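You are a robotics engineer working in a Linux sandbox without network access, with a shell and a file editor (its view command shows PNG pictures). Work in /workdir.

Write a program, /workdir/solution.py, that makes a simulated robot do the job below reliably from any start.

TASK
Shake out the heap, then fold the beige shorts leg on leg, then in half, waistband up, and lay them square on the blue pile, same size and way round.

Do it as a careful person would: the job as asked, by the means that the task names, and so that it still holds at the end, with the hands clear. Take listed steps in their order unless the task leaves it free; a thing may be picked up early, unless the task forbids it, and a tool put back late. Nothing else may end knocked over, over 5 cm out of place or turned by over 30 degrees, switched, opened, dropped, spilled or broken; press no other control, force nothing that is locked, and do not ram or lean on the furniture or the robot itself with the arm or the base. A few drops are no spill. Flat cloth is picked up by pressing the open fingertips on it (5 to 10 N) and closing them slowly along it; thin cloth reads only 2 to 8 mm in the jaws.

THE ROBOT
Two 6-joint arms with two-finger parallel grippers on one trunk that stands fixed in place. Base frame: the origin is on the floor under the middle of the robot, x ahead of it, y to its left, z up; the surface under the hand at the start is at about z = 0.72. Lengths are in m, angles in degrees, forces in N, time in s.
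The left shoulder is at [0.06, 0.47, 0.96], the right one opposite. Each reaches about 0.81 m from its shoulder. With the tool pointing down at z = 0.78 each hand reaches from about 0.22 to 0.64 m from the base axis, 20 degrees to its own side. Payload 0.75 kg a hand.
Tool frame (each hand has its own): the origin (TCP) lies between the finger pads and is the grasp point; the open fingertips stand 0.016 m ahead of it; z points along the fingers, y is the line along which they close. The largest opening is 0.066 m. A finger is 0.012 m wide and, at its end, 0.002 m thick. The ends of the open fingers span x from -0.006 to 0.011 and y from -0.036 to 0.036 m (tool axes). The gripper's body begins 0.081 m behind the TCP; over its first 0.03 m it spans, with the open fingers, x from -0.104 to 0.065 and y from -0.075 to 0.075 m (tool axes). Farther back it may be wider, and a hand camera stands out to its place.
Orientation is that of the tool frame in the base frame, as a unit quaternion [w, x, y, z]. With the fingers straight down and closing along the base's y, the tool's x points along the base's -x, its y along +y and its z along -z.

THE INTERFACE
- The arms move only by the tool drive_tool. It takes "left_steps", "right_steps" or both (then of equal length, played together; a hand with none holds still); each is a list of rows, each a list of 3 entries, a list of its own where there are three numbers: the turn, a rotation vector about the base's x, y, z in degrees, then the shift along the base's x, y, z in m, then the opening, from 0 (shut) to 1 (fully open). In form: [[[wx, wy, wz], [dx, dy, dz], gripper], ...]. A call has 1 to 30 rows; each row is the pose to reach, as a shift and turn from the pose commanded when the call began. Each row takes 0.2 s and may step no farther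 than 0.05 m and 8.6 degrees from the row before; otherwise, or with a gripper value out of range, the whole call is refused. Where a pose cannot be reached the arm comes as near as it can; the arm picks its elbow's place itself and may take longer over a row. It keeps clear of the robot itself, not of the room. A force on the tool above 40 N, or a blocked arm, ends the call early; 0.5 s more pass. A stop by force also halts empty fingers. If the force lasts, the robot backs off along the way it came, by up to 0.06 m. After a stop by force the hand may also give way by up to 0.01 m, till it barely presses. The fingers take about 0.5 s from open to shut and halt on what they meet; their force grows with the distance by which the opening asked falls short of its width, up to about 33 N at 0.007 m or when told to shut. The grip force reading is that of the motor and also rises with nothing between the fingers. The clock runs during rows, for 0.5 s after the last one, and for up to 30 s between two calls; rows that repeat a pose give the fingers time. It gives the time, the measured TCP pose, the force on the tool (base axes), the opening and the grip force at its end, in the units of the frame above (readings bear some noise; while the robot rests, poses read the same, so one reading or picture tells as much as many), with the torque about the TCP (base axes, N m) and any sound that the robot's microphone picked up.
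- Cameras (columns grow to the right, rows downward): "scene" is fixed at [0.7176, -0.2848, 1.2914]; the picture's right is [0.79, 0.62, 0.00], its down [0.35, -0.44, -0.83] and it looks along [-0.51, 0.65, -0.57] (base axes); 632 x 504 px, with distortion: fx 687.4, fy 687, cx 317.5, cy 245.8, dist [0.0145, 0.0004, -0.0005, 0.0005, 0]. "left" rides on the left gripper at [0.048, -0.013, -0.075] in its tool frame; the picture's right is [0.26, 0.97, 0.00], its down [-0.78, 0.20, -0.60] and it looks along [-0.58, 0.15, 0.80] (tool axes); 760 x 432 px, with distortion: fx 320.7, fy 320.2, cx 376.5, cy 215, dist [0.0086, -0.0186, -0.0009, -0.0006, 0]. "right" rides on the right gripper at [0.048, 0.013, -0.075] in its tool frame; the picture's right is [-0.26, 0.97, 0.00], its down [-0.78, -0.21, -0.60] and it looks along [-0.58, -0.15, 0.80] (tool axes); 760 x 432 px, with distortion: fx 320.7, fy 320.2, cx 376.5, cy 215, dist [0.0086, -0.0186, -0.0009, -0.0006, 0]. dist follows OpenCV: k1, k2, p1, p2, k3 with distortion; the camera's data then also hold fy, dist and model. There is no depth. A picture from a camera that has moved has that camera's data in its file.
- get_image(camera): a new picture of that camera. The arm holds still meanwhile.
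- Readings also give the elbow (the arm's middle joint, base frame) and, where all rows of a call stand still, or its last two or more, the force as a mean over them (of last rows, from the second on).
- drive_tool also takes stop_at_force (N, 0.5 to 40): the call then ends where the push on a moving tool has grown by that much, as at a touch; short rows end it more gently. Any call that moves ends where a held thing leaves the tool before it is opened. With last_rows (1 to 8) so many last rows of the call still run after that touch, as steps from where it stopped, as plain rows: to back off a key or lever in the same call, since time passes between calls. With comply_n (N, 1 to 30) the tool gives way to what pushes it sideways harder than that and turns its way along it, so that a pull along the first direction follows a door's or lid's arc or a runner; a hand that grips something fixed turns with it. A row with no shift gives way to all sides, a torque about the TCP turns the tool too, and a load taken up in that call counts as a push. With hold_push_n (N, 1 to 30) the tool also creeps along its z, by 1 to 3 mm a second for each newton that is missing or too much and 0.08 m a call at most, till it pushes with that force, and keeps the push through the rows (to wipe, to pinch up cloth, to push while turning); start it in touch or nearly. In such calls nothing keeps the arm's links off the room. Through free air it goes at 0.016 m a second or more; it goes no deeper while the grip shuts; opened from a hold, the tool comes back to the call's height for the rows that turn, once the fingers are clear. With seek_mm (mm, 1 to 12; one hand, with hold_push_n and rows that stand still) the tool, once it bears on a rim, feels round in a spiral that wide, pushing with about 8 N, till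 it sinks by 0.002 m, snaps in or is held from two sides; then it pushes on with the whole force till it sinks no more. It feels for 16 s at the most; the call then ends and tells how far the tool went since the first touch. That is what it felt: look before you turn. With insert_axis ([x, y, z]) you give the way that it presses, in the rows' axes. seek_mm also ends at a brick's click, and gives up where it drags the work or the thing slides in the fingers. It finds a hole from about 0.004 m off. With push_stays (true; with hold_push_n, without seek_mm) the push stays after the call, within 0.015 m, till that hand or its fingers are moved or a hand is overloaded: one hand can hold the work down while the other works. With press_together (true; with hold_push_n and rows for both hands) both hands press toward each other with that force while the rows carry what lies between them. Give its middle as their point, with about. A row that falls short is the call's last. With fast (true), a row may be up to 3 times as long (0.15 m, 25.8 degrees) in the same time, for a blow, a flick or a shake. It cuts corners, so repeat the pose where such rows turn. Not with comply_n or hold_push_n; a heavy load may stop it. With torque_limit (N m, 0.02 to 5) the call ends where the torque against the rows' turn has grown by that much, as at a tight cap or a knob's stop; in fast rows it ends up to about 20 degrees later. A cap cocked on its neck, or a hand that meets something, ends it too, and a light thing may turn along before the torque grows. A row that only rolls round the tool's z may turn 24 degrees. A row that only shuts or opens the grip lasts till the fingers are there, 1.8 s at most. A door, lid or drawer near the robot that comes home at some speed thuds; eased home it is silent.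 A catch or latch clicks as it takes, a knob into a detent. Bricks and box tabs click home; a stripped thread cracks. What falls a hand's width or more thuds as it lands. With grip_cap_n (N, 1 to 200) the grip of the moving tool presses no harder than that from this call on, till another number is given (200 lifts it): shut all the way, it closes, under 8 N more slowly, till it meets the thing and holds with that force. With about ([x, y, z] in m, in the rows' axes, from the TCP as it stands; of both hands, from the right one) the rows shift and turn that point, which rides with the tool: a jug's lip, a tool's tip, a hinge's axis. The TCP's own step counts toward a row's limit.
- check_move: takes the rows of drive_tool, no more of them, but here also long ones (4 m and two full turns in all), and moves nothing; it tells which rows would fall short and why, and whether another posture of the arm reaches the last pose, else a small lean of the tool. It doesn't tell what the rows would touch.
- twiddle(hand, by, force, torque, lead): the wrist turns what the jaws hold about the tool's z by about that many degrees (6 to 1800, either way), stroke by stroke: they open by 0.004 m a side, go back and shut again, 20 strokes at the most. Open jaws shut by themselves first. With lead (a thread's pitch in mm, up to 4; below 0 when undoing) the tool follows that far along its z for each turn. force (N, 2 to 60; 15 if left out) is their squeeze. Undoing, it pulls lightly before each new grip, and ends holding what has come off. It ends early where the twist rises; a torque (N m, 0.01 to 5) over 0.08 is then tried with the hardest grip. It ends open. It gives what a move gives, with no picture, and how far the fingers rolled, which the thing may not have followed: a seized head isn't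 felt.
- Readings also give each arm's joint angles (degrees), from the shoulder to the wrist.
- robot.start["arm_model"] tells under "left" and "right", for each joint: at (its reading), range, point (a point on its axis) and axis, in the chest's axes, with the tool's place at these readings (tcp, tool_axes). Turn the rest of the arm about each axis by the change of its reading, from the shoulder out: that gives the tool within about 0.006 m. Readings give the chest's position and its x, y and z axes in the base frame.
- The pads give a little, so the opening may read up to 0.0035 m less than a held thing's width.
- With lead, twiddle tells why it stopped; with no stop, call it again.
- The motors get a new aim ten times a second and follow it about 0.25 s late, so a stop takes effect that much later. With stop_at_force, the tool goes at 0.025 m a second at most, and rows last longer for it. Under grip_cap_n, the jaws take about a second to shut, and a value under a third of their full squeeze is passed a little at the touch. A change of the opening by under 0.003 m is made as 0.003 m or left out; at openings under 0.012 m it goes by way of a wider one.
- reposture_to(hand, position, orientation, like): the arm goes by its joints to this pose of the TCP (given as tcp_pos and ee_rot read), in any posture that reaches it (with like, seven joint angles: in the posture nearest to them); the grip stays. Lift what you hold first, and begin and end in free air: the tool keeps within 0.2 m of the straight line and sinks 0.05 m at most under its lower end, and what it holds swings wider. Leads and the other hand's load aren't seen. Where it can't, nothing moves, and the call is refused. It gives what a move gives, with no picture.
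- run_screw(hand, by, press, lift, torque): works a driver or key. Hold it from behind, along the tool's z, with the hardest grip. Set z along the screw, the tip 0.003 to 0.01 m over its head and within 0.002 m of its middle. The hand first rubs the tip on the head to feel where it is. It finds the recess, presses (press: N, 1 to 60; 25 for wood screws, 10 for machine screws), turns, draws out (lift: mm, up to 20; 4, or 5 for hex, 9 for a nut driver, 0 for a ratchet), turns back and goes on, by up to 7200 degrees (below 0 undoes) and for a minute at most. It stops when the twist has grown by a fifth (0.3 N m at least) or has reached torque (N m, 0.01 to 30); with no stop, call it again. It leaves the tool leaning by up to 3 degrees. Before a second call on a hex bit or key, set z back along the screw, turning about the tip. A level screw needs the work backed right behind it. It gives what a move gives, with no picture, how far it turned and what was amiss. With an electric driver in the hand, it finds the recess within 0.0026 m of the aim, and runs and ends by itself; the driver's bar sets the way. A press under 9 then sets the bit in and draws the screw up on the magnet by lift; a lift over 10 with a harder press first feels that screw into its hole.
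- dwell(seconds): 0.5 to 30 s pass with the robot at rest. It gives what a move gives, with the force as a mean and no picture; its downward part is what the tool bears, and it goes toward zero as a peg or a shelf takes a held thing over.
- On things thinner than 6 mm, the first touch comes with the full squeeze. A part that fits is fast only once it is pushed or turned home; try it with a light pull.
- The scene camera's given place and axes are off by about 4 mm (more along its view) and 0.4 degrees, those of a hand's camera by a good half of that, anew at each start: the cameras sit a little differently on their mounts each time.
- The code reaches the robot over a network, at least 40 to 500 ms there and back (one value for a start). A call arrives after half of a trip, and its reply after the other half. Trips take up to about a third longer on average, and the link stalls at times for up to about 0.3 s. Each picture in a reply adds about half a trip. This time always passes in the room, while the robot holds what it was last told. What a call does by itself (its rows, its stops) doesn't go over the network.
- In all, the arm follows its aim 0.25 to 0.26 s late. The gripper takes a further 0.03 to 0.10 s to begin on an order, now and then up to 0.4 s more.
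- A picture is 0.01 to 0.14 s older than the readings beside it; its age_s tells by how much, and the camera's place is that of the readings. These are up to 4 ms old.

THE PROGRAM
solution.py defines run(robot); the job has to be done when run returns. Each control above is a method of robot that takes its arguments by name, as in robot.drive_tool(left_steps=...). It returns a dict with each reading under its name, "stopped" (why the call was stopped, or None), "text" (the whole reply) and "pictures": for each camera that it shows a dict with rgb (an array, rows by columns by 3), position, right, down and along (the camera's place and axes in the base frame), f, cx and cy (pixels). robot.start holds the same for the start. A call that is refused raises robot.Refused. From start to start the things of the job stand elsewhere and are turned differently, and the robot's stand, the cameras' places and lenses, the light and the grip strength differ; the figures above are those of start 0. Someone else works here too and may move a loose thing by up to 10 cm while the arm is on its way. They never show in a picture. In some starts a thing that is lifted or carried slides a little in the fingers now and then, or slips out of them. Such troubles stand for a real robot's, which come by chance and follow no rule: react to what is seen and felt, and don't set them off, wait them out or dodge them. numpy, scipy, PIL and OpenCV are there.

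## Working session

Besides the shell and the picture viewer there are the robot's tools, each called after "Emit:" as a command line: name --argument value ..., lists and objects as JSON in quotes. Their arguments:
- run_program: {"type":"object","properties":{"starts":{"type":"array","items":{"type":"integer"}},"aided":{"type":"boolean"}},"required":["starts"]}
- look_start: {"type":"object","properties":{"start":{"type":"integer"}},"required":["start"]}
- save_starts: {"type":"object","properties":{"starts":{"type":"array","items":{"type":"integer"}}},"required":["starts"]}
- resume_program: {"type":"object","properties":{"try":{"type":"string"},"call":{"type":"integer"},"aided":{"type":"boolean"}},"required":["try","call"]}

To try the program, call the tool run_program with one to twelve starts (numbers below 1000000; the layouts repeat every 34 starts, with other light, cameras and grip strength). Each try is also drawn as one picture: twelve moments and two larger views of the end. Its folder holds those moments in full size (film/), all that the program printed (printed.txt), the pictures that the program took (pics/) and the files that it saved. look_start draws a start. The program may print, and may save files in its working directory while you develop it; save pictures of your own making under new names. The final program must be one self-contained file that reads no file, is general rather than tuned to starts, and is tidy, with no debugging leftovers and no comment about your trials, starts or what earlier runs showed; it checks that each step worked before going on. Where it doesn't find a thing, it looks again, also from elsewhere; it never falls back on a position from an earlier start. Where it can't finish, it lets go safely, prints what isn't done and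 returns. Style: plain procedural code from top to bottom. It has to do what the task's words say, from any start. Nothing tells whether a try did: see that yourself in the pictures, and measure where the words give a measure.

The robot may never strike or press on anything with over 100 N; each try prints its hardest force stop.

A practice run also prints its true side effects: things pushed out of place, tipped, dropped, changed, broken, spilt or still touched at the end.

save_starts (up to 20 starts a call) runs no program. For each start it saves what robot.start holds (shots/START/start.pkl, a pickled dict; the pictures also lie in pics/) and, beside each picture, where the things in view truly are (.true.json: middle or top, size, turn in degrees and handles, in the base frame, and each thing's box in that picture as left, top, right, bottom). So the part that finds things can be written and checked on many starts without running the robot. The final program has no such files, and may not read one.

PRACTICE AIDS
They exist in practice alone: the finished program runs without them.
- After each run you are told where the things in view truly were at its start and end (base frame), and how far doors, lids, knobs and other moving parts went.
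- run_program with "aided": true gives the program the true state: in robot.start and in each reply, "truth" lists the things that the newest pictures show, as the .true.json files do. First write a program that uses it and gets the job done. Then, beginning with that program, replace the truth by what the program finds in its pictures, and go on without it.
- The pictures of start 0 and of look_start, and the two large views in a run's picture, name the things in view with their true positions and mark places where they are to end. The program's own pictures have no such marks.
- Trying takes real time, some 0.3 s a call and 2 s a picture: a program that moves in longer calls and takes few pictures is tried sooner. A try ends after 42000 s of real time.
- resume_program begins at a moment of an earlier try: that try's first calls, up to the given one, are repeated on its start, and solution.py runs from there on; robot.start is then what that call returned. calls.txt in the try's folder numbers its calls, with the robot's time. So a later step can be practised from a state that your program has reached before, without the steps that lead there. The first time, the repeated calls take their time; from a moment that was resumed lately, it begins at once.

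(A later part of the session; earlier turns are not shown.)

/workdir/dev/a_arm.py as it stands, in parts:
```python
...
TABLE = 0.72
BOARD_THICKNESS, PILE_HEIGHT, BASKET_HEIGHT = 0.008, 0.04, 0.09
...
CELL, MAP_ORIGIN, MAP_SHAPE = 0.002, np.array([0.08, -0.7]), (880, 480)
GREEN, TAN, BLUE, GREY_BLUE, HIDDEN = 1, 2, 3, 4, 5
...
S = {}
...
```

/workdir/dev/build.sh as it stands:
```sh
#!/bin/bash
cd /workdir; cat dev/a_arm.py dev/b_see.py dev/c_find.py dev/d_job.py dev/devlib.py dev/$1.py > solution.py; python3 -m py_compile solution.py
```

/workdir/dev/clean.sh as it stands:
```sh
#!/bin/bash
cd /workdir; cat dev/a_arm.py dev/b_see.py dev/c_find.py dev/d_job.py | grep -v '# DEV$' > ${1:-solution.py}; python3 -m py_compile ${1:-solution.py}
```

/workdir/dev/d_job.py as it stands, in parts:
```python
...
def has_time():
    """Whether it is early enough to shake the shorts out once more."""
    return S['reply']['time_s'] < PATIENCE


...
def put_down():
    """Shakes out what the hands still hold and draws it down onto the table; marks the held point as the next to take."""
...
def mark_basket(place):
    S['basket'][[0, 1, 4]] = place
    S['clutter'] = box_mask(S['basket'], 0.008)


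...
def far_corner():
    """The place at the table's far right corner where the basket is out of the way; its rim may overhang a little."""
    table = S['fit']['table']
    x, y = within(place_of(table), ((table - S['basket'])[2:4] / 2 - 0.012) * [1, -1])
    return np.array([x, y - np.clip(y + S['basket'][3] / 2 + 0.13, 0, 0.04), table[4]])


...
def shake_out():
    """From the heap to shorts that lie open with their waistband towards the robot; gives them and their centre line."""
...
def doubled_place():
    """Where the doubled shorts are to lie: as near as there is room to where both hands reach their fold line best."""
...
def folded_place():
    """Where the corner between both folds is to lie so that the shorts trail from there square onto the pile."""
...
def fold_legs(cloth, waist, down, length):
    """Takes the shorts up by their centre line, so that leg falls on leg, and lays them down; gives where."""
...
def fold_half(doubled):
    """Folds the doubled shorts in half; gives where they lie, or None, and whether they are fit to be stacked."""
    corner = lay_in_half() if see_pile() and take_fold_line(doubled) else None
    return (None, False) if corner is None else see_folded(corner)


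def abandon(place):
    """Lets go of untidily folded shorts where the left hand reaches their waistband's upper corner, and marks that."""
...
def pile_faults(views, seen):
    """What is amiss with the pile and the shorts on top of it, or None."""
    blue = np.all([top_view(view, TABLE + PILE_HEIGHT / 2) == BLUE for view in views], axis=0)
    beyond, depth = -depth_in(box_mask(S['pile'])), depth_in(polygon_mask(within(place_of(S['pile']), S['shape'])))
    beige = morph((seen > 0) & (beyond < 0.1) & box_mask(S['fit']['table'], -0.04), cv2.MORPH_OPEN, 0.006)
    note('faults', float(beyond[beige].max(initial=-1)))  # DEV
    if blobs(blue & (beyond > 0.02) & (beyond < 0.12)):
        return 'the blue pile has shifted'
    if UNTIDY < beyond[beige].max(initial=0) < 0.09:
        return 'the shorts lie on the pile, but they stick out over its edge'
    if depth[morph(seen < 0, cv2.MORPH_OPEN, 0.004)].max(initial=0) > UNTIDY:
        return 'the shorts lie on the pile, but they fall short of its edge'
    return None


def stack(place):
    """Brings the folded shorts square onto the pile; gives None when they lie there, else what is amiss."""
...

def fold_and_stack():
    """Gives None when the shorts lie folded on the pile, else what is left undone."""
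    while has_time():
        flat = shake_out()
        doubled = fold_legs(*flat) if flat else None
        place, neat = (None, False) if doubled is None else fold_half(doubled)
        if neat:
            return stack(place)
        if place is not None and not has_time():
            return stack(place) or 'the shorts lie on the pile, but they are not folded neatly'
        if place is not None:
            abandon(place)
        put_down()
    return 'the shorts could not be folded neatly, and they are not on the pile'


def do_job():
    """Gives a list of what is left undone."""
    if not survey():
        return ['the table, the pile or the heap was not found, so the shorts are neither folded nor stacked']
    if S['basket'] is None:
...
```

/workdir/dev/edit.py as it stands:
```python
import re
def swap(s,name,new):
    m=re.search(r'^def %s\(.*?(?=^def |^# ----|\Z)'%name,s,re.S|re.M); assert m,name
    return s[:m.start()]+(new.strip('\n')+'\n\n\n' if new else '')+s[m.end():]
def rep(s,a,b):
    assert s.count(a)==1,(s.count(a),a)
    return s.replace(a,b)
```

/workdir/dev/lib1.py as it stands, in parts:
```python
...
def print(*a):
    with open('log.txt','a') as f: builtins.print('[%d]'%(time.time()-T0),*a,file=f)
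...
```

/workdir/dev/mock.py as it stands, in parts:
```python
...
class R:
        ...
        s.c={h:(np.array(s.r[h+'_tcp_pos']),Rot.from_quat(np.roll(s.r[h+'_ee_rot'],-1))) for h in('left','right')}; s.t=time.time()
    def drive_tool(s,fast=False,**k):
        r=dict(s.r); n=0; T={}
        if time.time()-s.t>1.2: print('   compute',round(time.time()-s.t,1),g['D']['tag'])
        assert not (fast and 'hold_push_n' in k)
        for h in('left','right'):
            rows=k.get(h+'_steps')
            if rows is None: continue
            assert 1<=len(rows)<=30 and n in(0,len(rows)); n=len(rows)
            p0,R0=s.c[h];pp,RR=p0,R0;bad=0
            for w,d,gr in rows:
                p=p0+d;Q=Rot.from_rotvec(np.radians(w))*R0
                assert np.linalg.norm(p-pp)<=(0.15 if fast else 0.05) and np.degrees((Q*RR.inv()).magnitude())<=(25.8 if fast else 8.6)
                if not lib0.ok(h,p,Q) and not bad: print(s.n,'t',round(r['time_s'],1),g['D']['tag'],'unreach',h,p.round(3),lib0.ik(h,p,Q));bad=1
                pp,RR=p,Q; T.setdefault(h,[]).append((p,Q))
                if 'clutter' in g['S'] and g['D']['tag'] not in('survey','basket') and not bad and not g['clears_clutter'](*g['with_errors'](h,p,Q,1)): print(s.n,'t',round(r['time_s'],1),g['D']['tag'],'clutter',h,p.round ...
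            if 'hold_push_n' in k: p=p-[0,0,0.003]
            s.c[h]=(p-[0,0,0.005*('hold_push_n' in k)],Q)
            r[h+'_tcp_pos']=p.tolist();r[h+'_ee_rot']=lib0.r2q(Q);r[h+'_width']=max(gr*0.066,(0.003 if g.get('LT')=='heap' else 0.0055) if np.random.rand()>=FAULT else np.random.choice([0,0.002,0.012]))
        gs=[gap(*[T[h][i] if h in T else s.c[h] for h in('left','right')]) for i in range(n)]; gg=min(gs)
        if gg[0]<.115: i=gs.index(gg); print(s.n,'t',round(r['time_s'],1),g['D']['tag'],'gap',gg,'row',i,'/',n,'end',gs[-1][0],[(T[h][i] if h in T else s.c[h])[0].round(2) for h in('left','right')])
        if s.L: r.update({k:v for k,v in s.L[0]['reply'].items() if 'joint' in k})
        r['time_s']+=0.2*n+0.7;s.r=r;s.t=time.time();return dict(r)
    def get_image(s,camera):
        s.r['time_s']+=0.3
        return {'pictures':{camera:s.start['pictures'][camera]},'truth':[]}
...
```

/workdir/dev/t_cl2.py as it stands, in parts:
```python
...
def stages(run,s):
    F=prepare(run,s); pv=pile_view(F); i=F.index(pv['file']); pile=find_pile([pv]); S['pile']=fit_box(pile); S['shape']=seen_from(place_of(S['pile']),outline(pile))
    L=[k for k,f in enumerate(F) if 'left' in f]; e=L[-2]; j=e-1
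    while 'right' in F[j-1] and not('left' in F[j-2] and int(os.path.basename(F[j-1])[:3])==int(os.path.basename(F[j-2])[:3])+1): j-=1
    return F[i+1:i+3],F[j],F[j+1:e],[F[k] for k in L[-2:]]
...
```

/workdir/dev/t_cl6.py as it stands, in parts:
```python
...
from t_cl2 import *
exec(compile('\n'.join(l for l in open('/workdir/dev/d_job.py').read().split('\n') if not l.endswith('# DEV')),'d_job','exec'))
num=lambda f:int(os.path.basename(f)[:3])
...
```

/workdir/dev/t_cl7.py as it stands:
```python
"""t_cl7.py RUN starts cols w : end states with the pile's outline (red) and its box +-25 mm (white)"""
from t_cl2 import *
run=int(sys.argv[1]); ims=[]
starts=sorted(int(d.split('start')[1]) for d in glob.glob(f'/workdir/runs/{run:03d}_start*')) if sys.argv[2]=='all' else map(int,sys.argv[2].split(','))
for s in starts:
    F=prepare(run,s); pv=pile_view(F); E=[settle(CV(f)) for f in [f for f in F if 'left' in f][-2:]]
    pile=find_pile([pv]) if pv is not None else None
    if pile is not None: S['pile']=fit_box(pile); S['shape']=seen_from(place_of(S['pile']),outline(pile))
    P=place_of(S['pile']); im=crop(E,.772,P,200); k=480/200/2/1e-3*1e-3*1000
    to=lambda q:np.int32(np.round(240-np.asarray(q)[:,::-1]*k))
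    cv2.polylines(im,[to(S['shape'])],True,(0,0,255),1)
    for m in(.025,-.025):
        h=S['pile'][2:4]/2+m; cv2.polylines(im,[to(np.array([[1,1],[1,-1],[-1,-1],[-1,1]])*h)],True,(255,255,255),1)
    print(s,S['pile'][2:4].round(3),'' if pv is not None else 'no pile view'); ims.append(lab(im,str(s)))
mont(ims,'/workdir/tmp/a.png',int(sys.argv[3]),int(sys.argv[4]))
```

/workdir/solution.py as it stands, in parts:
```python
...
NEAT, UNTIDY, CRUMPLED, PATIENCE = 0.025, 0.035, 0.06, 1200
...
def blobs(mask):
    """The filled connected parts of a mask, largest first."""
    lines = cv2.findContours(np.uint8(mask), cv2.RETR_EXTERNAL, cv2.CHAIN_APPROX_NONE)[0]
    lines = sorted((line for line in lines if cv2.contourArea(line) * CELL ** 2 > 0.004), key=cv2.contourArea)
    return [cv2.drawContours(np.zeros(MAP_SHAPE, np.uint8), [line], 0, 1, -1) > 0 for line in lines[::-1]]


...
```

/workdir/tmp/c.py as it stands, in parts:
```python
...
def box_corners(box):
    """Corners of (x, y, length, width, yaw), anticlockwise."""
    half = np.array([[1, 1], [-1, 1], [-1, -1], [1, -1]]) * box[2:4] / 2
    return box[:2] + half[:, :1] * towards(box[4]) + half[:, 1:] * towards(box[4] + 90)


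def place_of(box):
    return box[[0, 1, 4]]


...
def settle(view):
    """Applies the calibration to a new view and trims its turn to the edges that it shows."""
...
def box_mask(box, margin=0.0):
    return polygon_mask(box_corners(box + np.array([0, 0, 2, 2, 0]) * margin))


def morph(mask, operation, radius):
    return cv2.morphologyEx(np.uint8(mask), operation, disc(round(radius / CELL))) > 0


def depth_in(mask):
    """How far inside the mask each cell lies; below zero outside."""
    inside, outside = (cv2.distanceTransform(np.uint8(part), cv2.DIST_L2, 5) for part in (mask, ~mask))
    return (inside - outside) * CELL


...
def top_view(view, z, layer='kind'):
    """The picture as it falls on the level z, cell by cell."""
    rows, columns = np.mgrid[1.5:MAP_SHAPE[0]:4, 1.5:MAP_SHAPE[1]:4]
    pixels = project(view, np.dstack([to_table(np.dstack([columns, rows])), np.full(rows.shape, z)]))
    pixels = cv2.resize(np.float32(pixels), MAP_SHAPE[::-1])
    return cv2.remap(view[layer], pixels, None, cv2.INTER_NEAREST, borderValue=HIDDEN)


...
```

```bash
cd /workdir/dev; cat > t_cl12.py <<'E'
from t_cl6 import *
END={548:-16,576:-12,555:0,571:3,584:5,561:6,573:6,558:7,565:7,551:8,575:8,567:9,544:10,563:10,545:11,546:13,547:14,559:15,569:15,552:16,568:18,550:19,570:20,553:21,560:22,574:23,578:24,556:25,564:27,566:28,562:36,572:36,577:36,557:42,554:43}
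fold={int(l.split()[0]):(float(l.split()[7]),float(l.split()[9])) for f in '123' for l in open(f'/workdir/tmp/o{f}.txt') if 'folded' in l}
for run in map(int,sys.argv[1].split(',')):
  for s in sorted(int(d.split('start')[1]) for d in glob.glob(f'/workdir/runs/{run:03d}_start*')):
    if s not in END: continue
    D_,fo,T,E=stages(run,s); S['clutter']=np.zeros(MAP_SHAPE,bool)
    if S['basket'] is not None: mark_basket(far_corner())
    c=folded_place(); d=doubled_place(); P=place_of(S['pile']); goal=box_corners(S['pile'])[1]
    V_=[settle(CV(f)) for f in E]
    blue=np.all([top_view(v,TABLE+PILE_HEIGHT/2)==BLUE for v in V_],0); beyond=-depth_in(box_mask(S['pile']))
    top=np.all([top_view(v,TABLE+PILE_HEIGHT-.005)==BLUE for v in V_],0)
    b=[beyond[morph(m&(beyond<.12),cv2.MORPH_OPEN,.004)].max(initial=-.099)*1000 for m in(blue,top)]
    print(s,run,END[s],*fold[s],*c.round(3),*d.round(3),*P.round(3),round(np.linalg.norm(goal-c[:2]),3),round(P[2]-c[2]),round(b[0]),round(b[1]),flush=True)
E
(python3 t_cl12.py 51 > ../tmp/p1.txt 2>&1 & python3 t_cl12.py 52,53 > ../tmp/p2.txt 2>&1; wait); cat ../tmp/p1.txt ../tmp/p2.txt; python3 - <<'E'
import numpy as np
A=np.vstack([np.loadtxt(f'/workdir/tmp/p{i}.txt') for i in(1,2)]); A=A[A[:,0]!=563]
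names='cx cy cyaw dx dy dyaw px py pyaw len turn'.split()
for t,y in(('end',A[:,2]),('fold',A[:,3]-2*np.maximum(A[:,4],0)),('growth',A[:,2]-A[:,3])):
    print(t,{n:round(float(np.corrcoef(A[:,5+i],y)[0,1]),2) for i,n in enumerate(names)})
E
```

```text
544 51 10 -5.0 -0.0 0.49 0.37 -40.0 0.57 0.11 103.0 0.414 0.544 14.29 0.381 54 -99 -99
545 51 11 15.0 -1.0 0.445 0.325 -30.0 0.57 0.12 103.0 0.411 0.53 -1.998 0.402 28 -99 -99
546 51 13 2.0 -0.0 0.385 0.19 -15.0 0.58 0.06 103.0 0.443 0.388 -18.61 0.39 -4 -4 -6
547 51 14 7.0 -2.0 0.445 0.25 -15.0 0.58 0.08 103.0 0.461 0.428 14.826 0.331 30 -19 -22
548 51 -16 -11.0 1.0 0.43 0.28 -20.0 0.58 0.1 103.0 0.393 0.463 3.302 0.379 23 -54 -56
550 51 19 11.0 7.0 0.505 0.415 -45.0 0.56 0.11 100.0 0.407 0.632 15.208 0.428 60 -2 -7
551 51 8 -6.0 0.0 0.475 0.4 -35.0 0.57 0.1 103.0 0.391 0.605 11.31 0.416 46 -4 -6
552 51 16 5.0 -2.0 0.445 0.325 -30.0 0.58 0.1 103.0 0.392 0.534 2.726 0.41 33 -4 -6
553 51 21 -0.0 3.0 0.43 0.235 -15.0 0.58 0.08 103.0 0.46 0.416 9.648 0.338 25 -99 -99
554 51 43 17.0 -3.0 0.43 0.28 -20.0 0.58 0.1 103.0 0.413 0.468 0.0 0.377 20 -99 -99
555 51 0 -12.0 -0.0 0.43 0.31 -25.0 0.57 0.1 103.0 0.397 0.518 -1.668 0.404 23 -99 -99
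556 52 25 7.0 -4.0 0.4 0.235 -15.0 0.57 0.08 103.0 0.4 0.421 -10.587 0.38 4 -99 -6
557 52 42 32.0 -5.0 0.505 0.355 -45.0 0.59 0.1 100.0 0.495 0.538 -0.546 0.369 44 -10 -16
558 52 7 -6.0 -2.0 0.46 0.34 -30.0 0.57 0.11 100.0 0.413 0.519 6.263 0.376 36 -11 -10
559 52 15 -3.0 0.0 0.505 0.385 -40.0 0.57 0.11 103.0 0.457 0.568 19.618 0.365 60 -6 -8
560 52 22 -23.0 2.0 0.505 0.385 -40.0 0.59 0.1 100.0 0.483 0.575 12.918 0.365 53 -99 -99
561 52 6 4.0 -2.0 0.385 0.19 -10.0 0.57 0.06 106.0 0.386 0.393 -11.411 0.397 -1 -22 -23
562 52 36 10.0 -3.0 0.49 0.325 -45.0 0.58 0.1 103.0 0.464 0.508 4.808 0.371 50 -10 -6
563 52 10 2.0 52.0 0.445 0.37 -30.0 0.57 0.11 103.0 0.442 0.591 -14.178 0.42 16 -99 -99
564 52 27 10.0 -2.0 0.49 0.385 -40.0 0.57 0.1 103.0 0.44 0.582 3.965 0.398 44 -99 -99
565 52 7 -14.0 -4.0 0.46 0.4 -35.0 0.56 0.1 100.0 0.404 0.653 -2.987 0.456 32 -99 -12
566 52 28 5.0 -0.0 0.43 0.235 -15.0 0.58 0.07 103.0 0.444 0.407 12.095 0.333 27 -99 -99
567 52 9 2.0 2.0 0.505 0.34 -45.0 0.57 0.11 103.0 0.464 0.523 10.491 0.372 55 -99 -99
568 53 18 5.0 -2.0 0.445 0.295 -25.0 0.59 0.1 100.0 0.474 0.482 0.0 0.359 25 -10 -12
569 53 15 7.0 -2.0 0.46 0.37 -30.0 0.57 0.12 103.0 0.392 0.573 6.71 0.41 37 -99 -99
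570 53 20 -6.0 3.0 0.415 0.28 -25.0 0.58 0.09 103.0 0.448 0.478 -22.543 0.398 2 -99 -99
571 53 3 15.0 21.0 0.43 0.325 -25.0 0.57 0.11 103.0 0.386 0.536 -1.606 0.411 23 -2 -8
572 53 36 27.0 -5.0 0.475 0.34 -35.0 0.58 0.1 103.0 0.433 0.515 10.491 0.367 45 -99 -24
573 53 6 1.0 13.0 0.505 0.415 -40.0 0.57 0.1 103.0 0.451 0.627 18.435 0.391 58 -99 -99
574 53 23 3.0 4.0 0.4 0.265 -20.0 0.58 0.09 103.0 0.387 0.466 -11.31 0.399 9 -12 -16
575 53 8 7.0 4.0 0.43 0.325 -25.0 0.58 0.1 103.0 0.431 0.547 -16.645 0.42 8 -4 -6
576 53 -12 -15.0 2.0 0.43 0.325 -25.0 0.58 0.1 103.0 0.404 0.531 -2.534 0.399 22 40 36
577 53 36 8.0 -3.0 0.49 0.385 -40.0 0.57 0.1 100.0 0.433 0.576 6.801 0.392 47 -99 -99
578 53 24 2.0 1.0 0.49 0.37 -40.0 0.57 0.11 103.0 0.414 0.541 14.3 0.38 54 -22 -23
584 53 5 -7.0 9.0 0.505 0.415 -45.0 0.56 0.11 100.0 0.409 0.632 15.388 0.428 60 -99 -99
end {'cx': 0.21, 'cy': -0.02, 'cyaw': -0.19, 'dx': 0.3, 'dy': -0.1, 'dyaw': -0.18, 'px': 0.44, 'py': -0.11, 'pyaw': 0.06, 'len': -0.35, 'turn': 0.14}
fold {'cx': -0.02, 'cy': -0.23, 'cyaw': 0.03, 'dx': 0.28, 'dy': -0.11, 'dyaw': 0.11, 'px': 0.22, 'py': -0.31, 'pyaw': -0.1, 'len': -0.32, 'turn': -0.07}
growth {'cx': 0.22, 'cy': 0.09, 'cyaw': -0.19, 'dx': 0.22, 'dy': -0.14, 'dyaw': -0.32, 'px': 0.39, 'py': 0.02, 'pyaw': 0.13, 'len': -0.25, 'turn': 0.18}
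```

```bash
cd /workdir/dev; cat > ed54.py <<'E'
from edit import *
d=open('/workdir/dev/d_job_053.py').read()
d=rep(d,"""    if blobs(blue & (beyond > 0.02) & (beyond < 0.12)):
""","""    if beyond[morph(blue & (beyond < 0.12), cv2.MORPH_OPEN, 0.004)].max(initial=0) > NEAT:
""")
d=swap(d,'fold_and_stack','''
def fold_and_stack():
    """Gives None when the shorts lie folded on the pile, else what is left undone."""
    tangled = 0
    while has_time():
        flat = shake_out()
        doubled = fold_legs(*flat) if flat else None
        place, neat = (None, False) if doubled is None else fold_half(doubled)
        if neat:
            return stack(place)
        if place is not None and not has_time():
            return stack(place) or 'the shorts lie on the pile, but they are not folded neatly'
        if place is not None:
            abandon(place)
        put_down()
        tangled = 0 if flat else tangled + 1
        if tangled == 2:  # The marked corner does not open the shorts, so the next one is chosen afresh.
            S['tip'], tangled = None, 0
    return 'the shorts could not be folded neatly, and they are not on the pile'
''')
open('/workdir/dev/d_job.py','w').write(d)
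E
python3 ed54.py; diff d_job_053.py d_job.py; cd /workdir; dev/build.sh e42; timeout 200 python3 dev/mock.py 181 2>&1 | tail -3; dev/clean.sh; cp solution.py dev/clean_054.py; for f in a_arm b_see c_find d_job; do cp dev/$f.py dev/${f}_054.py; done; diff dev/clean_053.py solution.py | wc -l; awk 'length>130' solution.py | wc -l
```

```text
781c781
<     if blobs(blue & (beyond > 0.02) & (beyond < 0.12)):
---
>     if beyond[morph(blue & (beyond < 0.12), cv2.MORPH_OPEN, 0.004)].max(initial=0) > NEAT:
820a821
>     tangled = 0
831a833,835
>         tangled = 0 if flat else tangled + 1
>         if tangled == 2:  # The marked corner does not open the shorts, so the next one is chosen afresh.
>             S['tip'], tangled = None, 0
[4|246.5] RESULT the blue pile has shifted
Not done: the blue pile has shifted.
181 time 267 basket
10
0
```

Emit:
run_program --starts '[579,580,581,582,583,585,586,587,588,589,590,591]'

```text
start 579: the program ran to its end; ended at 252 s after 135 calls; force stops 0; side effects: none; picture: runs/054_start579/film.png
truly, at the start (base frame, m): beige shorts middle [0.411, 0.089, 0.753], its own corners (two of the hem, then the upper outer ends) [[0.457, 0.079, 0.721], [0.448, 0.209, 0.721], [0.343, 0.207, 0.726], [0.318, 0.059, 0.722]], the middle of its top edge [0.391, 0.165, 0.721], 18% lying open; folded blue shorts middle [0.401, 0.532, 0.752], turned -90.0 degrees; pile board middle [0.405, 0.537, 0.724], turned -92.0 degrees; folded blue shorts middle [0.407, 0.538, 0.736], turned -93.0 degrees
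truly, at the end (base frame, m): beige shorts middle [0.389, 0.558, 0.77], its own corners (two of the hem, then the upper outer ends) [[0.456, 0.4, 0.763], [0.476, 0.412, 0.775], [0.539, 0.506, 0.769], [0.522, 0.515, 0.793]], the middle of its top edge [0.53, 0.686, 0.777], 31% lying open; folded blue shorts middle [0.401, 0.533, 0.752], turned -90.0 degrees; folded blue shorts middle [0.407, 0.538, 0.736], turned -93.0 degrees; pile board middle [0.405, 0.537, 0.724], turned -91.0 degrees; work basket middle [0.592, -0.234, 0.765], turned -16.0 degrees

start 580: the program ran to its end; ended at 381 s after 191 calls; force stops 0; side effects: none; picture: runs/054_start580/film.png
truly, at the start (base frame, m): beige shorts middle [0.461, -0.06, 0.753], its own corners (two of the hem, then the upper outer ends) [[0.507, -0.071, 0.721], [0.498, 0.059, 0.721], [0.393, 0.058, 0.726], [0.368, -0.091, 0.722]], the middle of its top edge [0.441, 0.015, 0.721], 18% lying open
truly, at the end (base frame, m): beige shorts middle [0.445, 0.414, 0.771], its own corners (two of the hem, then the upper outer ends) [[0.462, 0.239, 0.762], [0.483, 0.245, 0.765], [0.595, 0.33, 0.76], [0.537, 0.344, 0.788]], the middle of its top edge [0.605, 0.488, 0.788], 31% lying open; folded blue shorts middle [0.447, 0.387, 0.752], turned -108.0 degrees; folded blue shorts middle [0.454, 0.391, 0.736], turned -111.0 degrees; pile board middle [0.453, 0.39, 0.724], turned -109.0 degrees; work basket middle [0.619, -0.381, 0.765], turned -24.0 degrees

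start 581: the program ran to its end; ended at 282 s after 141 calls; force stops 0; side effects: none; picture: runs/054_start581/film.png
truly, at the start (base frame, m): beige shorts middle [0.449, -0.019, 0.753], its own corners (two of the hem, then the upper outer ends) [[0.403, -0.009, 0.721], [0.412, -0.139, 0.721], [0.517, -0.137, 0.726], [0.542, 0.011, 0.722]], the middle of its top edge [0.469, -0.095, 0.721], 18% lying open
truly, at the end (base frame, m): beige shorts middle [0.444, 0.443, 0.771], its own corners (two of the hem, then the upper outer ends) [[0.553, 0.308, 0.761], [0.57, 0.333, 0.773], [0.599, 0.432, 0.775], [0.581, 0.423, 0.787]], the middle of its top edge [0.553, 0.601, 0.78], 30% lying open; folded blue shorts middle [0.457, 0.426, 0.752], turned -75.0 degrees; pile board middle [0.46, 0.431, 0.724], turned -76.0 degrees; work basket middle [0.634, -0.416, 0.765], turned -2.0 degrees

start 582: the program ran to its end; ended at 249 s after 135 calls; force stops 0; side effects: none; picture: runs/054_start582/film.png
truly, at the start (base frame, m): beige shorts middle [0.449, 0.031, 0.753], its own corners (two of the hem, then the upper outer ends) [[0.403, 0.041, 0.721], [0.412, -0.089, 0.721], [0.517, -0.087, 0.726], [0.542, 0.061, 0.722]], the middle of its top edge [0.469, -0.045, 0.721], 18% lying open; folded blue shorts middle [0.394, 0.459, 0.752], turned -86.0 degrees; pile board middle [0.398, 0.464, 0.724], turned -87.0 degrees; folded blue shorts middle [0.4, 0.465, 0.736], turned -89.0 degrees
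truly, at the end (base frame, m): beige shorts middle [0.384, 0.477, 0.771], its own corners (two of the hem, then the upper outer ends) [[0.443, 0.306, 0.767], [0.482, 0.335, 0.771], [0.53, 0.436, 0.775], [0.526, 0.445, 0.786]], the middle of its top edge [0.528, 0.607, 0.767], 30% lying open; folded blue shorts middle [0.394, 0.459, 0.752], turned -86.0 degrees; folded blue shorts middle [0.399, 0.465, 0.736], turned -89.0 degrees; pile board middle [0.398, 0.464, 0.724], turned -87.0 degrees; work basket middle [0.626, -0.365, 0.765], turned 5.0 degrees

start 583: the program ran to its end; ended at 252 s after 135 calls; force stops 0; side effects: none; picture: runs/054_start583/film.png
truly, at the start (base frame, m): beige shorts middle [0.449, -0.019, 0.753], its own corners (two of the hem, then the upper outer ends) [[0.403, -0.009, 0.721], [0.412, -0.139, 0.721], [0.517, -0.137, 0.726], [0.542, 0.011, 0.722]], the middle of its top edge [0.469, -0.095, 0.721], 18% lying open; work basket middle [0.616, -0.398, 0.765], turned -3.0 degrees
truly, at the end (base frame, m): beige shorts middle [0.451, 0.394, 0.772], its own corners (two of the hem, then the upper outer ends) [[0.449, 0.215, 0.762], [0.493, 0.23, 0.765], [0.577, 0.305, 0.771], [0.544, 0.32, 0.801]], the middle of its top edge [0.62, 0.471, 0.77], 31% lying open; folded blue shorts middle [0.441, 0.372, 0.752], turned -110.0 degrees; folded blue shorts middle [0.449, 0.375, 0.736], turned -112.0 degrees; pile board middle [0.447, 0.375, 0.724], turned -111.0 degrees; work basket middle [0.614, -0.395, 0.765], turned -3.0 degrees

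start 585: the program ran to its end; ended at 282 s after 135 calls; force stops 0; side effects: none; picture: runs/054_start585/film.png
truly, at the start (base frame, m): beige shorts middle [0.449, 0.181, 0.753], its own corners (two of the hem, then the upper outer ends) [[0.403, 0.191, 0.721], [0.412, 0.061, 0.721], [0.517, 0.063, 0.726], [0.542, 0.211, 0.722]], the middle of its top edge [0.469, 0.105, 0.721], 18% lying open; folded blue shorts middle [0.384, 0.602, 0.752], turned -78.0 degrees; folded blue shorts middle [0.388, 0.609, 0.736], turned -80.0 degrees; pile board middle [0.387, 0.608, 0.724], turned -79.0 degrees; work basket middle [0.63, -0.234, 0.765], turned -3.0 degrees
truly, at the end (base frame, m): beige shorts middle [0.374, 0.628, 0.771], its own corners (two of the hem, then the upper outer ends) [[0.471, 0.477, 0.761], [0.487, 0.482, 0.763], [0.526, 0.619, 0.771], [0.512, 0.627, 0.787]], the middle of its top edge [0.489, 0.785, 0.762], 30% lying open; folded blue shorts middle [0.383, 0.603, 0.752], turned -78.0 degrees; folded blue shorts middle [0.388, 0.609, 0.736], turned -80.0 degrees; pile board middle [0.387, 0.608, 0.724], turned -79.0 degrees

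start 586: the program ran to its end; ended at 287 s after 151 calls; force stops 0; side effects: none; picture: runs/054_start586/film.png
truly, at the start (base frame, m): beige shorts middle [0.449, 0.081, 0.753], its own corners (two of the hem, then the upper outer ends) [[0.403, 0.091, 0.721], [0.412, -0.039, 0.721], [0.517, -0.037, 0.726], [0.542, 0.111, 0.722]], the middle of its top edge [0.469, 0.005, 0.721], 18% lying open; work basket middle [0.58, -0.293, 0.765], turned 5.0 degrees
truly, at the end (base frame, m): beige shorts middle [0.382, 0.558, 0.771], its own corners (two of the hem, then the upper outer ends) [[0.438, 0.393, 0.769], [0.489, 0.414, 0.771], [0.526, 0.512, 0.778], [0.519, 0.53, 0.799]], the middle of its top edge [0.526, 0.691, 0.764], 31% lying open; folded blue shorts middle [0.39, 0.534, 0.752], turned -85.0 degrees; folded blue shorts middle [0.396, 0.54, 0.736], turned -88.0 degrees; pile board middle [0.394, 0.539, 0.724], turned -87.0 degrees; work basket middle [0.576, -0.291, 0.765], turned 5.0 degrees

start 587: the program ran to its end; ended at 240 s after 138 calls; force stops 0; side effects: none; picture: runs/054_start587/film.png
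truly, at the start (base frame, m): beige shorts middle [0.449, -0.019, 0.753], its own corners (two of the hem, then the upper outer ends) [[0.403, -0.009, 0.721], [0.412, -0.138, 0.721], [0.517, -0.137, 0.726], [0.542, 0.011, 0.722]], the middle of its top edge [0.469, -0.095, 0.721], 18% lying open; work basket middle [0.59, -0.376, 0.765], turned 15.0 degrees; folded blue shorts middle [0.46, 0.416, 0.752], turned -79.0 degrees; folded blue shorts middle [0.464, 0.423, 0.736], turned -82.0 degrees; pile board middle [0.463, 0.422, 0.724], turned -80.0 degrees
truly, at the end (base frame, m): beige shorts middle [0.453, 0.431, 0.772], its own corners (two of the hem, then the upper outer ends) [[0.557, 0.3, 0.764], [0.584, 0.337, 0.766], [0.607, 0.403, 0.771], [0.574, 0.402, 0.796]], the middle of its top edge [0.568, 0.571, 0.777], 29% lying open; folded blue shorts middle [0.459, 0.417, 0.752], turned -79.0 degrees; folded blue shorts middle [0.464, 0.424, 0.736], turned -82.0 degrees; pile board middle [0.462, 0.422, 0.724], turned -80.0 degrees; work basket middle [0.587, -0.371, 0.765], turned 15.0 degrees

start 588: the program ran to its end; ended at 283 s after 135 calls; force stops 0; side effects: none; picture: runs/054_start588/film.png
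truly, at the start (base frame, m): beige shorts middle [0.461, 0.039, 0.753], its own corners (two of the hem, then the upper outer ends) [[0.507, 0.029, 0.721], [0.498, 0.159, 0.721], [0.393, 0.157, 0.726], [0.368, 0.009, 0.722]], the middle of its top edge [0.441, 0.115, 0.721], 18% lying open; work basket middle [0.59, -0.285, 0.765], turned -9.0 degrees; folded blue shorts middle [0.421, 0.46, 0.752], turned -89.0 degrees; pile board middle [0.425, 0.465, 0.724], turned -90.0 degrees; folded blue shorts middle [0.427, 0.466, 0.736], turned -92.0 degrees
truly, at the end (base frame, m): beige shorts middle [0.41, 0.48, 0.771], its own corners (two of the hem, then the upper outer ends) [[0.481, 0.335, 0.761], [0.513, 0.344, 0.76], [0.561, 0.45, 0.777], [0.54, 0.444, 0.793]], the middle of its top edge [0.556, 0.606, 0.762], 30% lying open; folded blue shorts middle [0.421, 0.461, 0.752], turned -89.0 degrees; folded blue shorts middle [0.426, 0.467, 0.736], turned -92.0 degrees; pile board middle [0.425, 0.466, 0.724], turned -90.0 degrees; work basket middle [0.588, -0.282, 0.765], turned -10.0 degrees

start 589: the program ran to its end; ended at 413 s after 202 calls; force stops 0; side effects: none; picture: runs/054_start589/film.png
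truly, at the start (base frame, m): beige shorts middle [0.449, 0.131, 0.753], its own corners (two of the hem, then the upper outer ends) [[0.403, 0.141, 0.721], [0.412, 0.012, 0.721], [0.517, 0.013, 0.726], [0.542, 0.161, 0.722]], the middle of its top edge [0.469, 0.055, 0.721], 18% lying open; folded blue shorts middle [0.388, 0.518, 0.752], turned -90.0 degrees; folded blue shorts middle [0.393, 0.524, 0.736], turned -93.0 degrees; pile board middle [0.392, 0.523, 0.724], turned -91.0 degrees
truly, at the end (base frame, m): beige shorts middle [0.386, 0.54, 0.771], its own corners (two of the hem, then the upper outer ends) [[0.432, 0.358, 0.761], [0.452, 0.355, 0.763], [0.519, 0.489, 0.777], [0.511, 0.512, 0.784]], the middle of its top edge [0.531, 0.651, 0.764], 29% lying open; folded blue shorts middle [0.387, 0.518, 0.752], turned -90.0 degrees; folded blue shorts middle [0.393, 0.524, 0.736], turned -93.0 degrees; pile board middle [0.392, 0.523, 0.724], turned -91.0 degrees

start 590: the program ran to its end; ended at 239 s after 135 calls; force stops 0; side effects: none; picture: runs/054_start590/film.png
truly, at the start (base frame, m): beige shorts middle [0.449, 0.031, 0.753], its own corners (two of the hem, then the upper outer ends) [[0.403, 0.041, 0.721], [0.412, -0.089, 0.721], [0.517, -0.087, 0.726], [0.542, 0.061, 0.722]], the middle of its top edge [0.469, -0.045, 0.721], 18% lying open; folded blue shorts middle [0.403, 0.416, 0.752], turned -100.0 degrees; folded blue shorts middle [0.41, 0.422, 0.736], turned -103.0 degrees; pile board middle [0.408, 0.421, 0.724], turned -101.0 degrees; work basket middle [0.649, -0.315, 0.765], turned -17.0 degrees
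truly, at the end (base frame, m): beige shorts middle [0.401, 0.446, 0.772], its own corners (two of the hem, then the upper outer ends) [[0.418, 0.277, 0.77], [0.467, 0.28, 0.771], [0.532, 0.361, 0.769], [0.527, 0.376, 0.789]], the middle of its top edge [0.573, 0.537, 0.767], 31% lying open; folded blue shorts middle [0.403, 0.417, 0.752], turned -100.0 degrees; pile board middle [0.408, 0.421, 0.724], turned -101.0 degrees

start 591: the program ran to its end; ended at 305 s after 143 calls; force stops 0; side effects: none; picture: runs/054_start591/film.png
truly, at the start (base frame, m): beige shorts middle [0.511, 0.089, 0.753], its own corners (two of the hem, then the upper outer ends) [[0.557, 0.079, 0.721], [0.548, 0.209, 0.721], [0.443, 0.207, 0.726], [0.418, 0.059, 0.722]], the middle of its top edge [0.491, 0.165, 0.721], 18% lying open; work basket middle [0.63, -0.217, 0.765], turned -4.0 degrees
truly, at the end (base frame, m): beige shorts middle [0.492, 0.561, 0.772], its own corners (two of the hem, then the upper outer ends) [[0.493, 0.364, 0.745], [0.638, 0.471, 0.739], [0.639, 0.555, 0.756], [0.599, 0.493, 0.779]], the middle of its top edge [0.617, 0.671, 0.798], 34% lying open; folded blue shorts middle [0.492, 0.538, 0.752], turned -89.0 degrees; pile board middle [0.497, 0.543, 0.724], turned -91.0 degrees
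```

```bash
cd /workdir/dev; for d in ../runs/054_*; do echo "$(basename $d): $(cat $d/printed.txt)"; done; python3 t_cl7.py 54 all 4 480
```

```text
054_start579: 
054_start580: 
054_start581: 
054_start582: 
054_start583: 
054_start585: 
054_start586: 
054_start587: 
054_start588: 
054_start589: 
054_start590: 
054_start591: 
579 [0.28 0.31] 
580 [0.28 0.31] 
581 [0.28 0.31] 
582 [0.28 0.31] 
583 [0.28 0.31] 
585 [0.28 0.31] 
586 [0.28 0.31] 
587 [0.28 0.31] 
588 [0.28 0.31] 
589 [0.28 0.31] 
590 [0.28 0.31] 
591 [0.28 0.31] 
```

View /workdir/tmp/a.png

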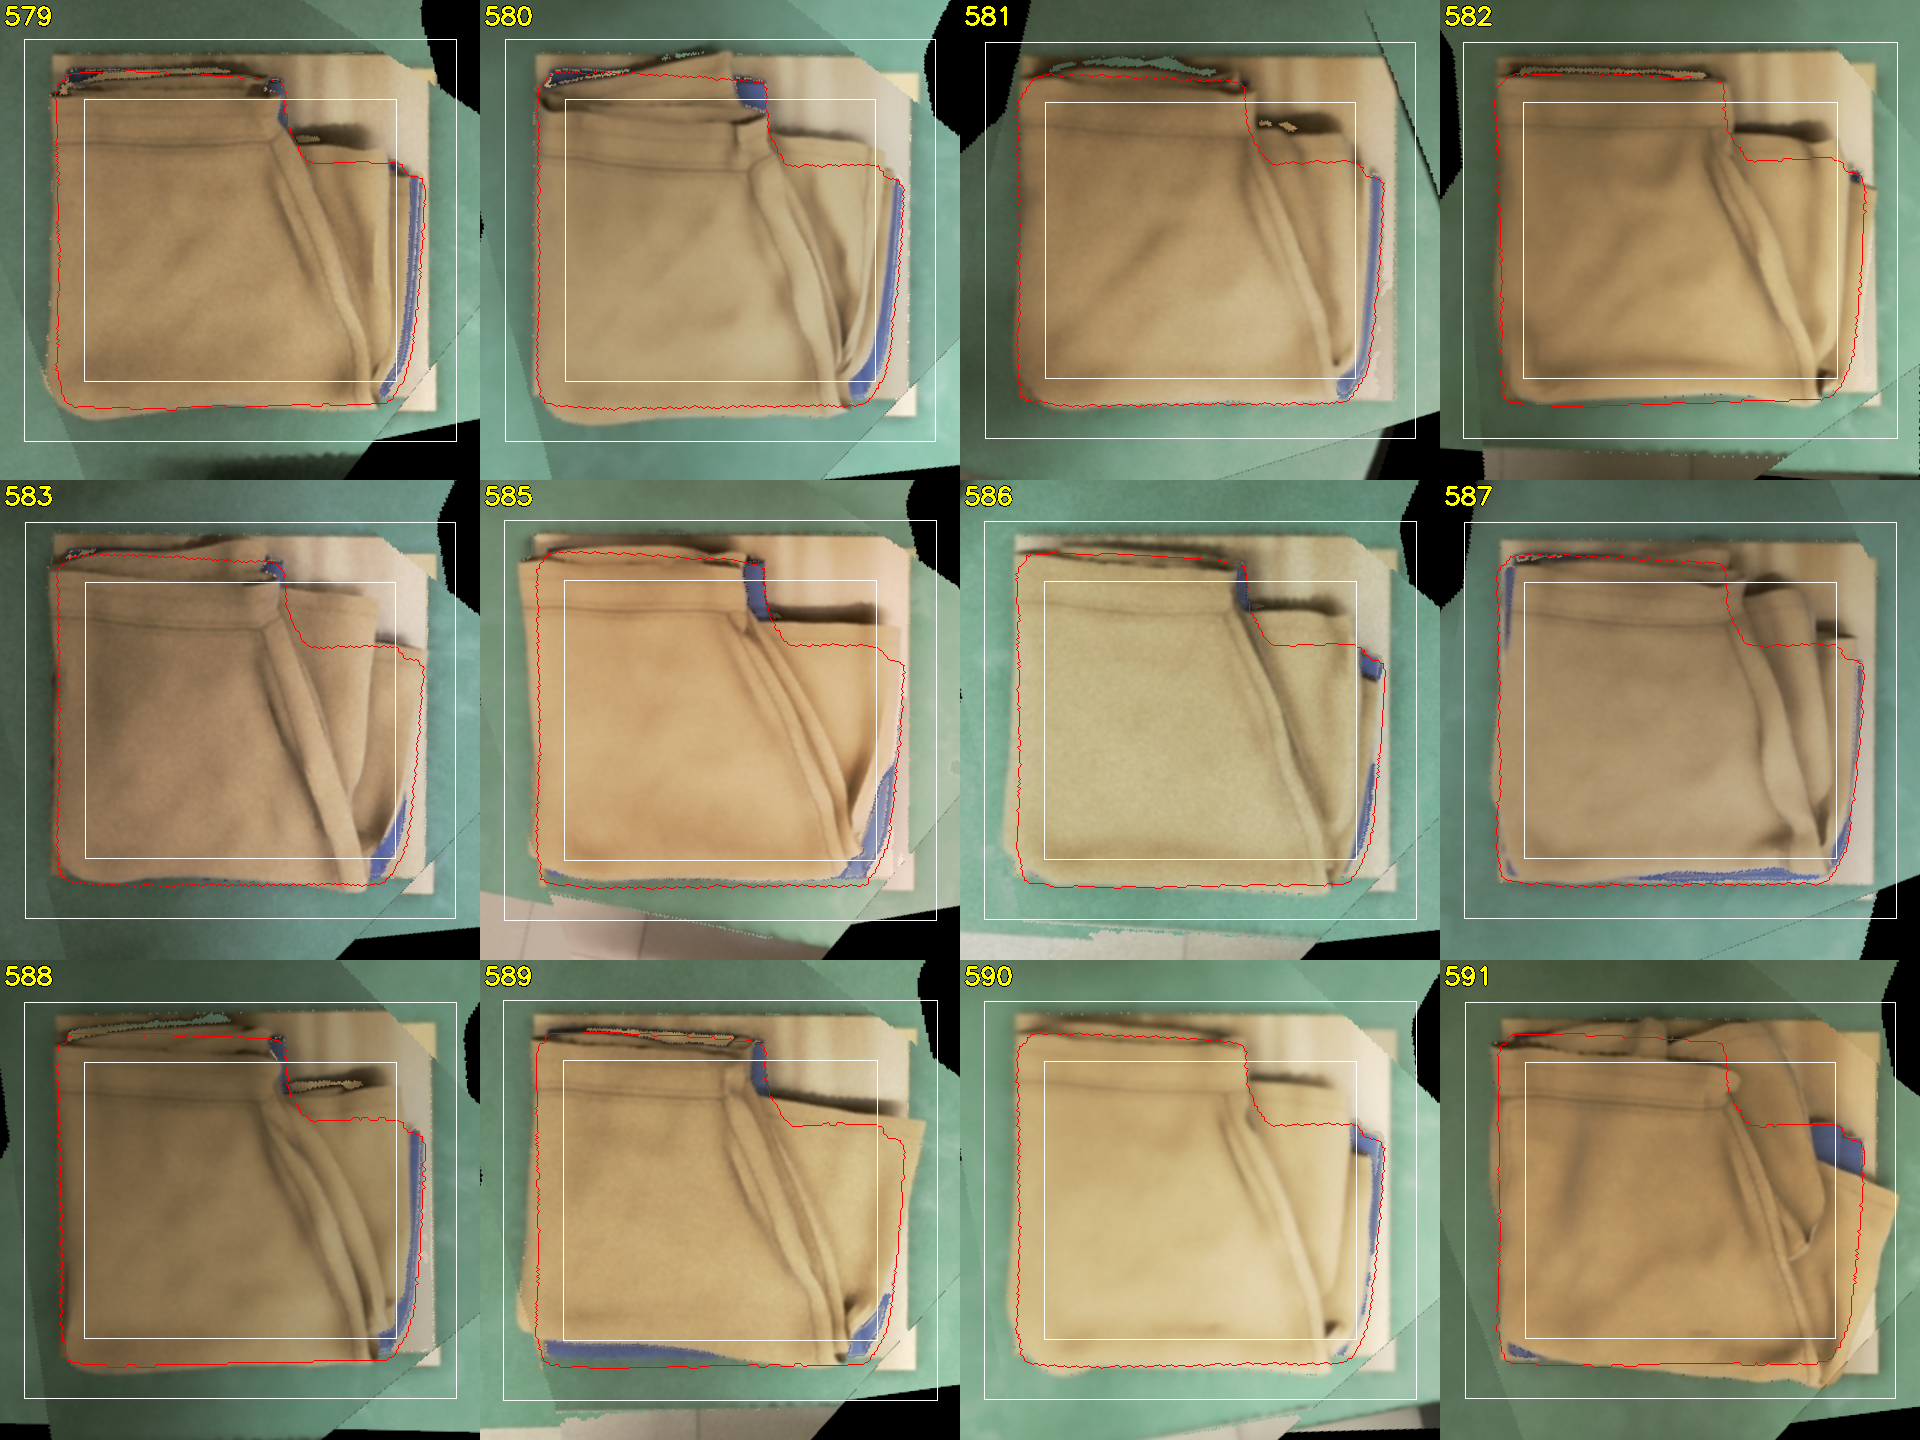

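```bash
cd /workdir/dev; python3 t_cl2.py 54 591,589,583 330; cp ../tmp/a.png ../tmp/b.png; python3 t_cl11.py 54 | cut -c1-70; tail -75 ../runs/054_start591/calls.txt | tr '\n' ';' | sed 's/drive_tool/d/g; s/get_image/IMG/g'; ls ../runs/054_start591/film ../runs/054_start591/pics | grep -v json | tr '\n' ' '
```

```text
579 folded left   0 right -13 wide -12 step  -1 far  -1| end left -10 
580 folded left  -3 right -19 wide -23 step   4 far  16| end left -10 
581 folded left  -2 right -13 wide -15 step  -2 far   0| end left -11 
582 folded left   1 right  -5 wide  -3 step  -1 far   6| end left -10 
583 folded left  -2 right -12 wide -14 step  -1 far   9| end left -10 
585 folded left   2 right  -3 wide  -1 step  -4 far  -2| end left -10 
586 folded left  -1 right  -3 wide  -4 step   1 far   5| end left -10 
587 folded left  -1 right -10 wide -11 step  14 far   9| end left -12 
588 folded left  -6 right -11 wide -17 step  -1 far   3| end left -12 
589 folded left   2 right   6 wide   8 step  -0 far  -4| end left -10 
590 folded left  -1 right -11 wide -12 step   1 far   6| end left -10 
591 folded left  25 right   4 wide  29 step -11 far  22| end left   3 
0.8773945482206201 [  1.  -7.  -6.  -0.   6.  -9.  -8. -17.] [ 7.  7. 
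69 139.7 s d;70 140.0 s IMG;71 141.3 s d;72 143.9 s d;73 146.7 s d;74 148.7 s d;75 150.8 s d;76 152.6 s d;77 152.9 s IMG;78 156.3 s d;79 157.5 s d;80 160.1 s d;81 164.0 s d;82 166.4 s d;83 170.0 s d;84 172.7 s d;85 178.3 s d;86 181.1 s d;87 184.7 s d;88 185.0 s IMG;89 189.1 s d;90 189.4 s IMG;91 189.9 s IMG;92 195.7 s d;93 195.9 s IMG;94 196.6 s IMG;95 198.1 s d;96 200.7 s d;97 202.1 s d;98 205.8 s d;99 208.1 s d;100 209.5 s d;101 222.1 s d;102 223.7 s d;103 224.8 s d;104 227.4 s d;105 228.8 s d;106 232.1 s d;107 233.9 s d;108 237.4 s d;109 239.6 s d;110 243.8 s d;111 246.6 s d;112 249.6 s d;113 249.9 s IMG;114 252.2 s d;115 256.5 s d;116 256.8 s IMG;117 258.9 s d;118 259.1 s IMG;119 260.9 s d;120 261.2 s IMG;121 263.1 s d;122 263.4 s IMG;123 265.1 s d;124 265.3 s IMG;125 266.8 s d;126 267.1 s IMG;127 268.6 s d;128 268.9 s IMG;129 270.4 s d;130 273.2 s d;131 276.4 s d;132 276.7 s IMG;133 278.4 s d;134 278.7 s IMG;135 282.7 s d;136 283.0 s IMG;137 286.9 s d;138 291.4 s d;139 294.7 s d;140 297.4 s d;141 300.7 s d;142 300.9 s IMG;143 304.7 s d;../runs/054_start591/film: 00_0s.png 01_20s.png 02_39s.png 03_61s.png 04_82s.png 05_102s.png 06_126s.png 07_149s.png 08_178s.png 09_222s.png 10_261s.png 11_305s.png  ../runs/054_start591/pics: 000_left.png 000_right.png 000_scene.png 002_left.png 003_right.png 005_left.png 006_right.png 009_left.png 010_right.png 012_left.png 014_right.png 016_left.png 017_right.png 025_right.png 028_left.png 031_left.png 033_left.png 047_right.png 049_right.png 067_left.png 068_right.png 071_left.png 072_right.png 086_left.png 087_right.png 090_right.png 098_left.png 112_left.png 115_left.png 116_right.png 118_left.png 119_right.png 142_right.png 145_right.png 147_right.png 150_right.png 152_right.png 154_right.png 156_right.png 158_right.png 163_left.png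 165_left.png 167_right.png 174_right.png 
```

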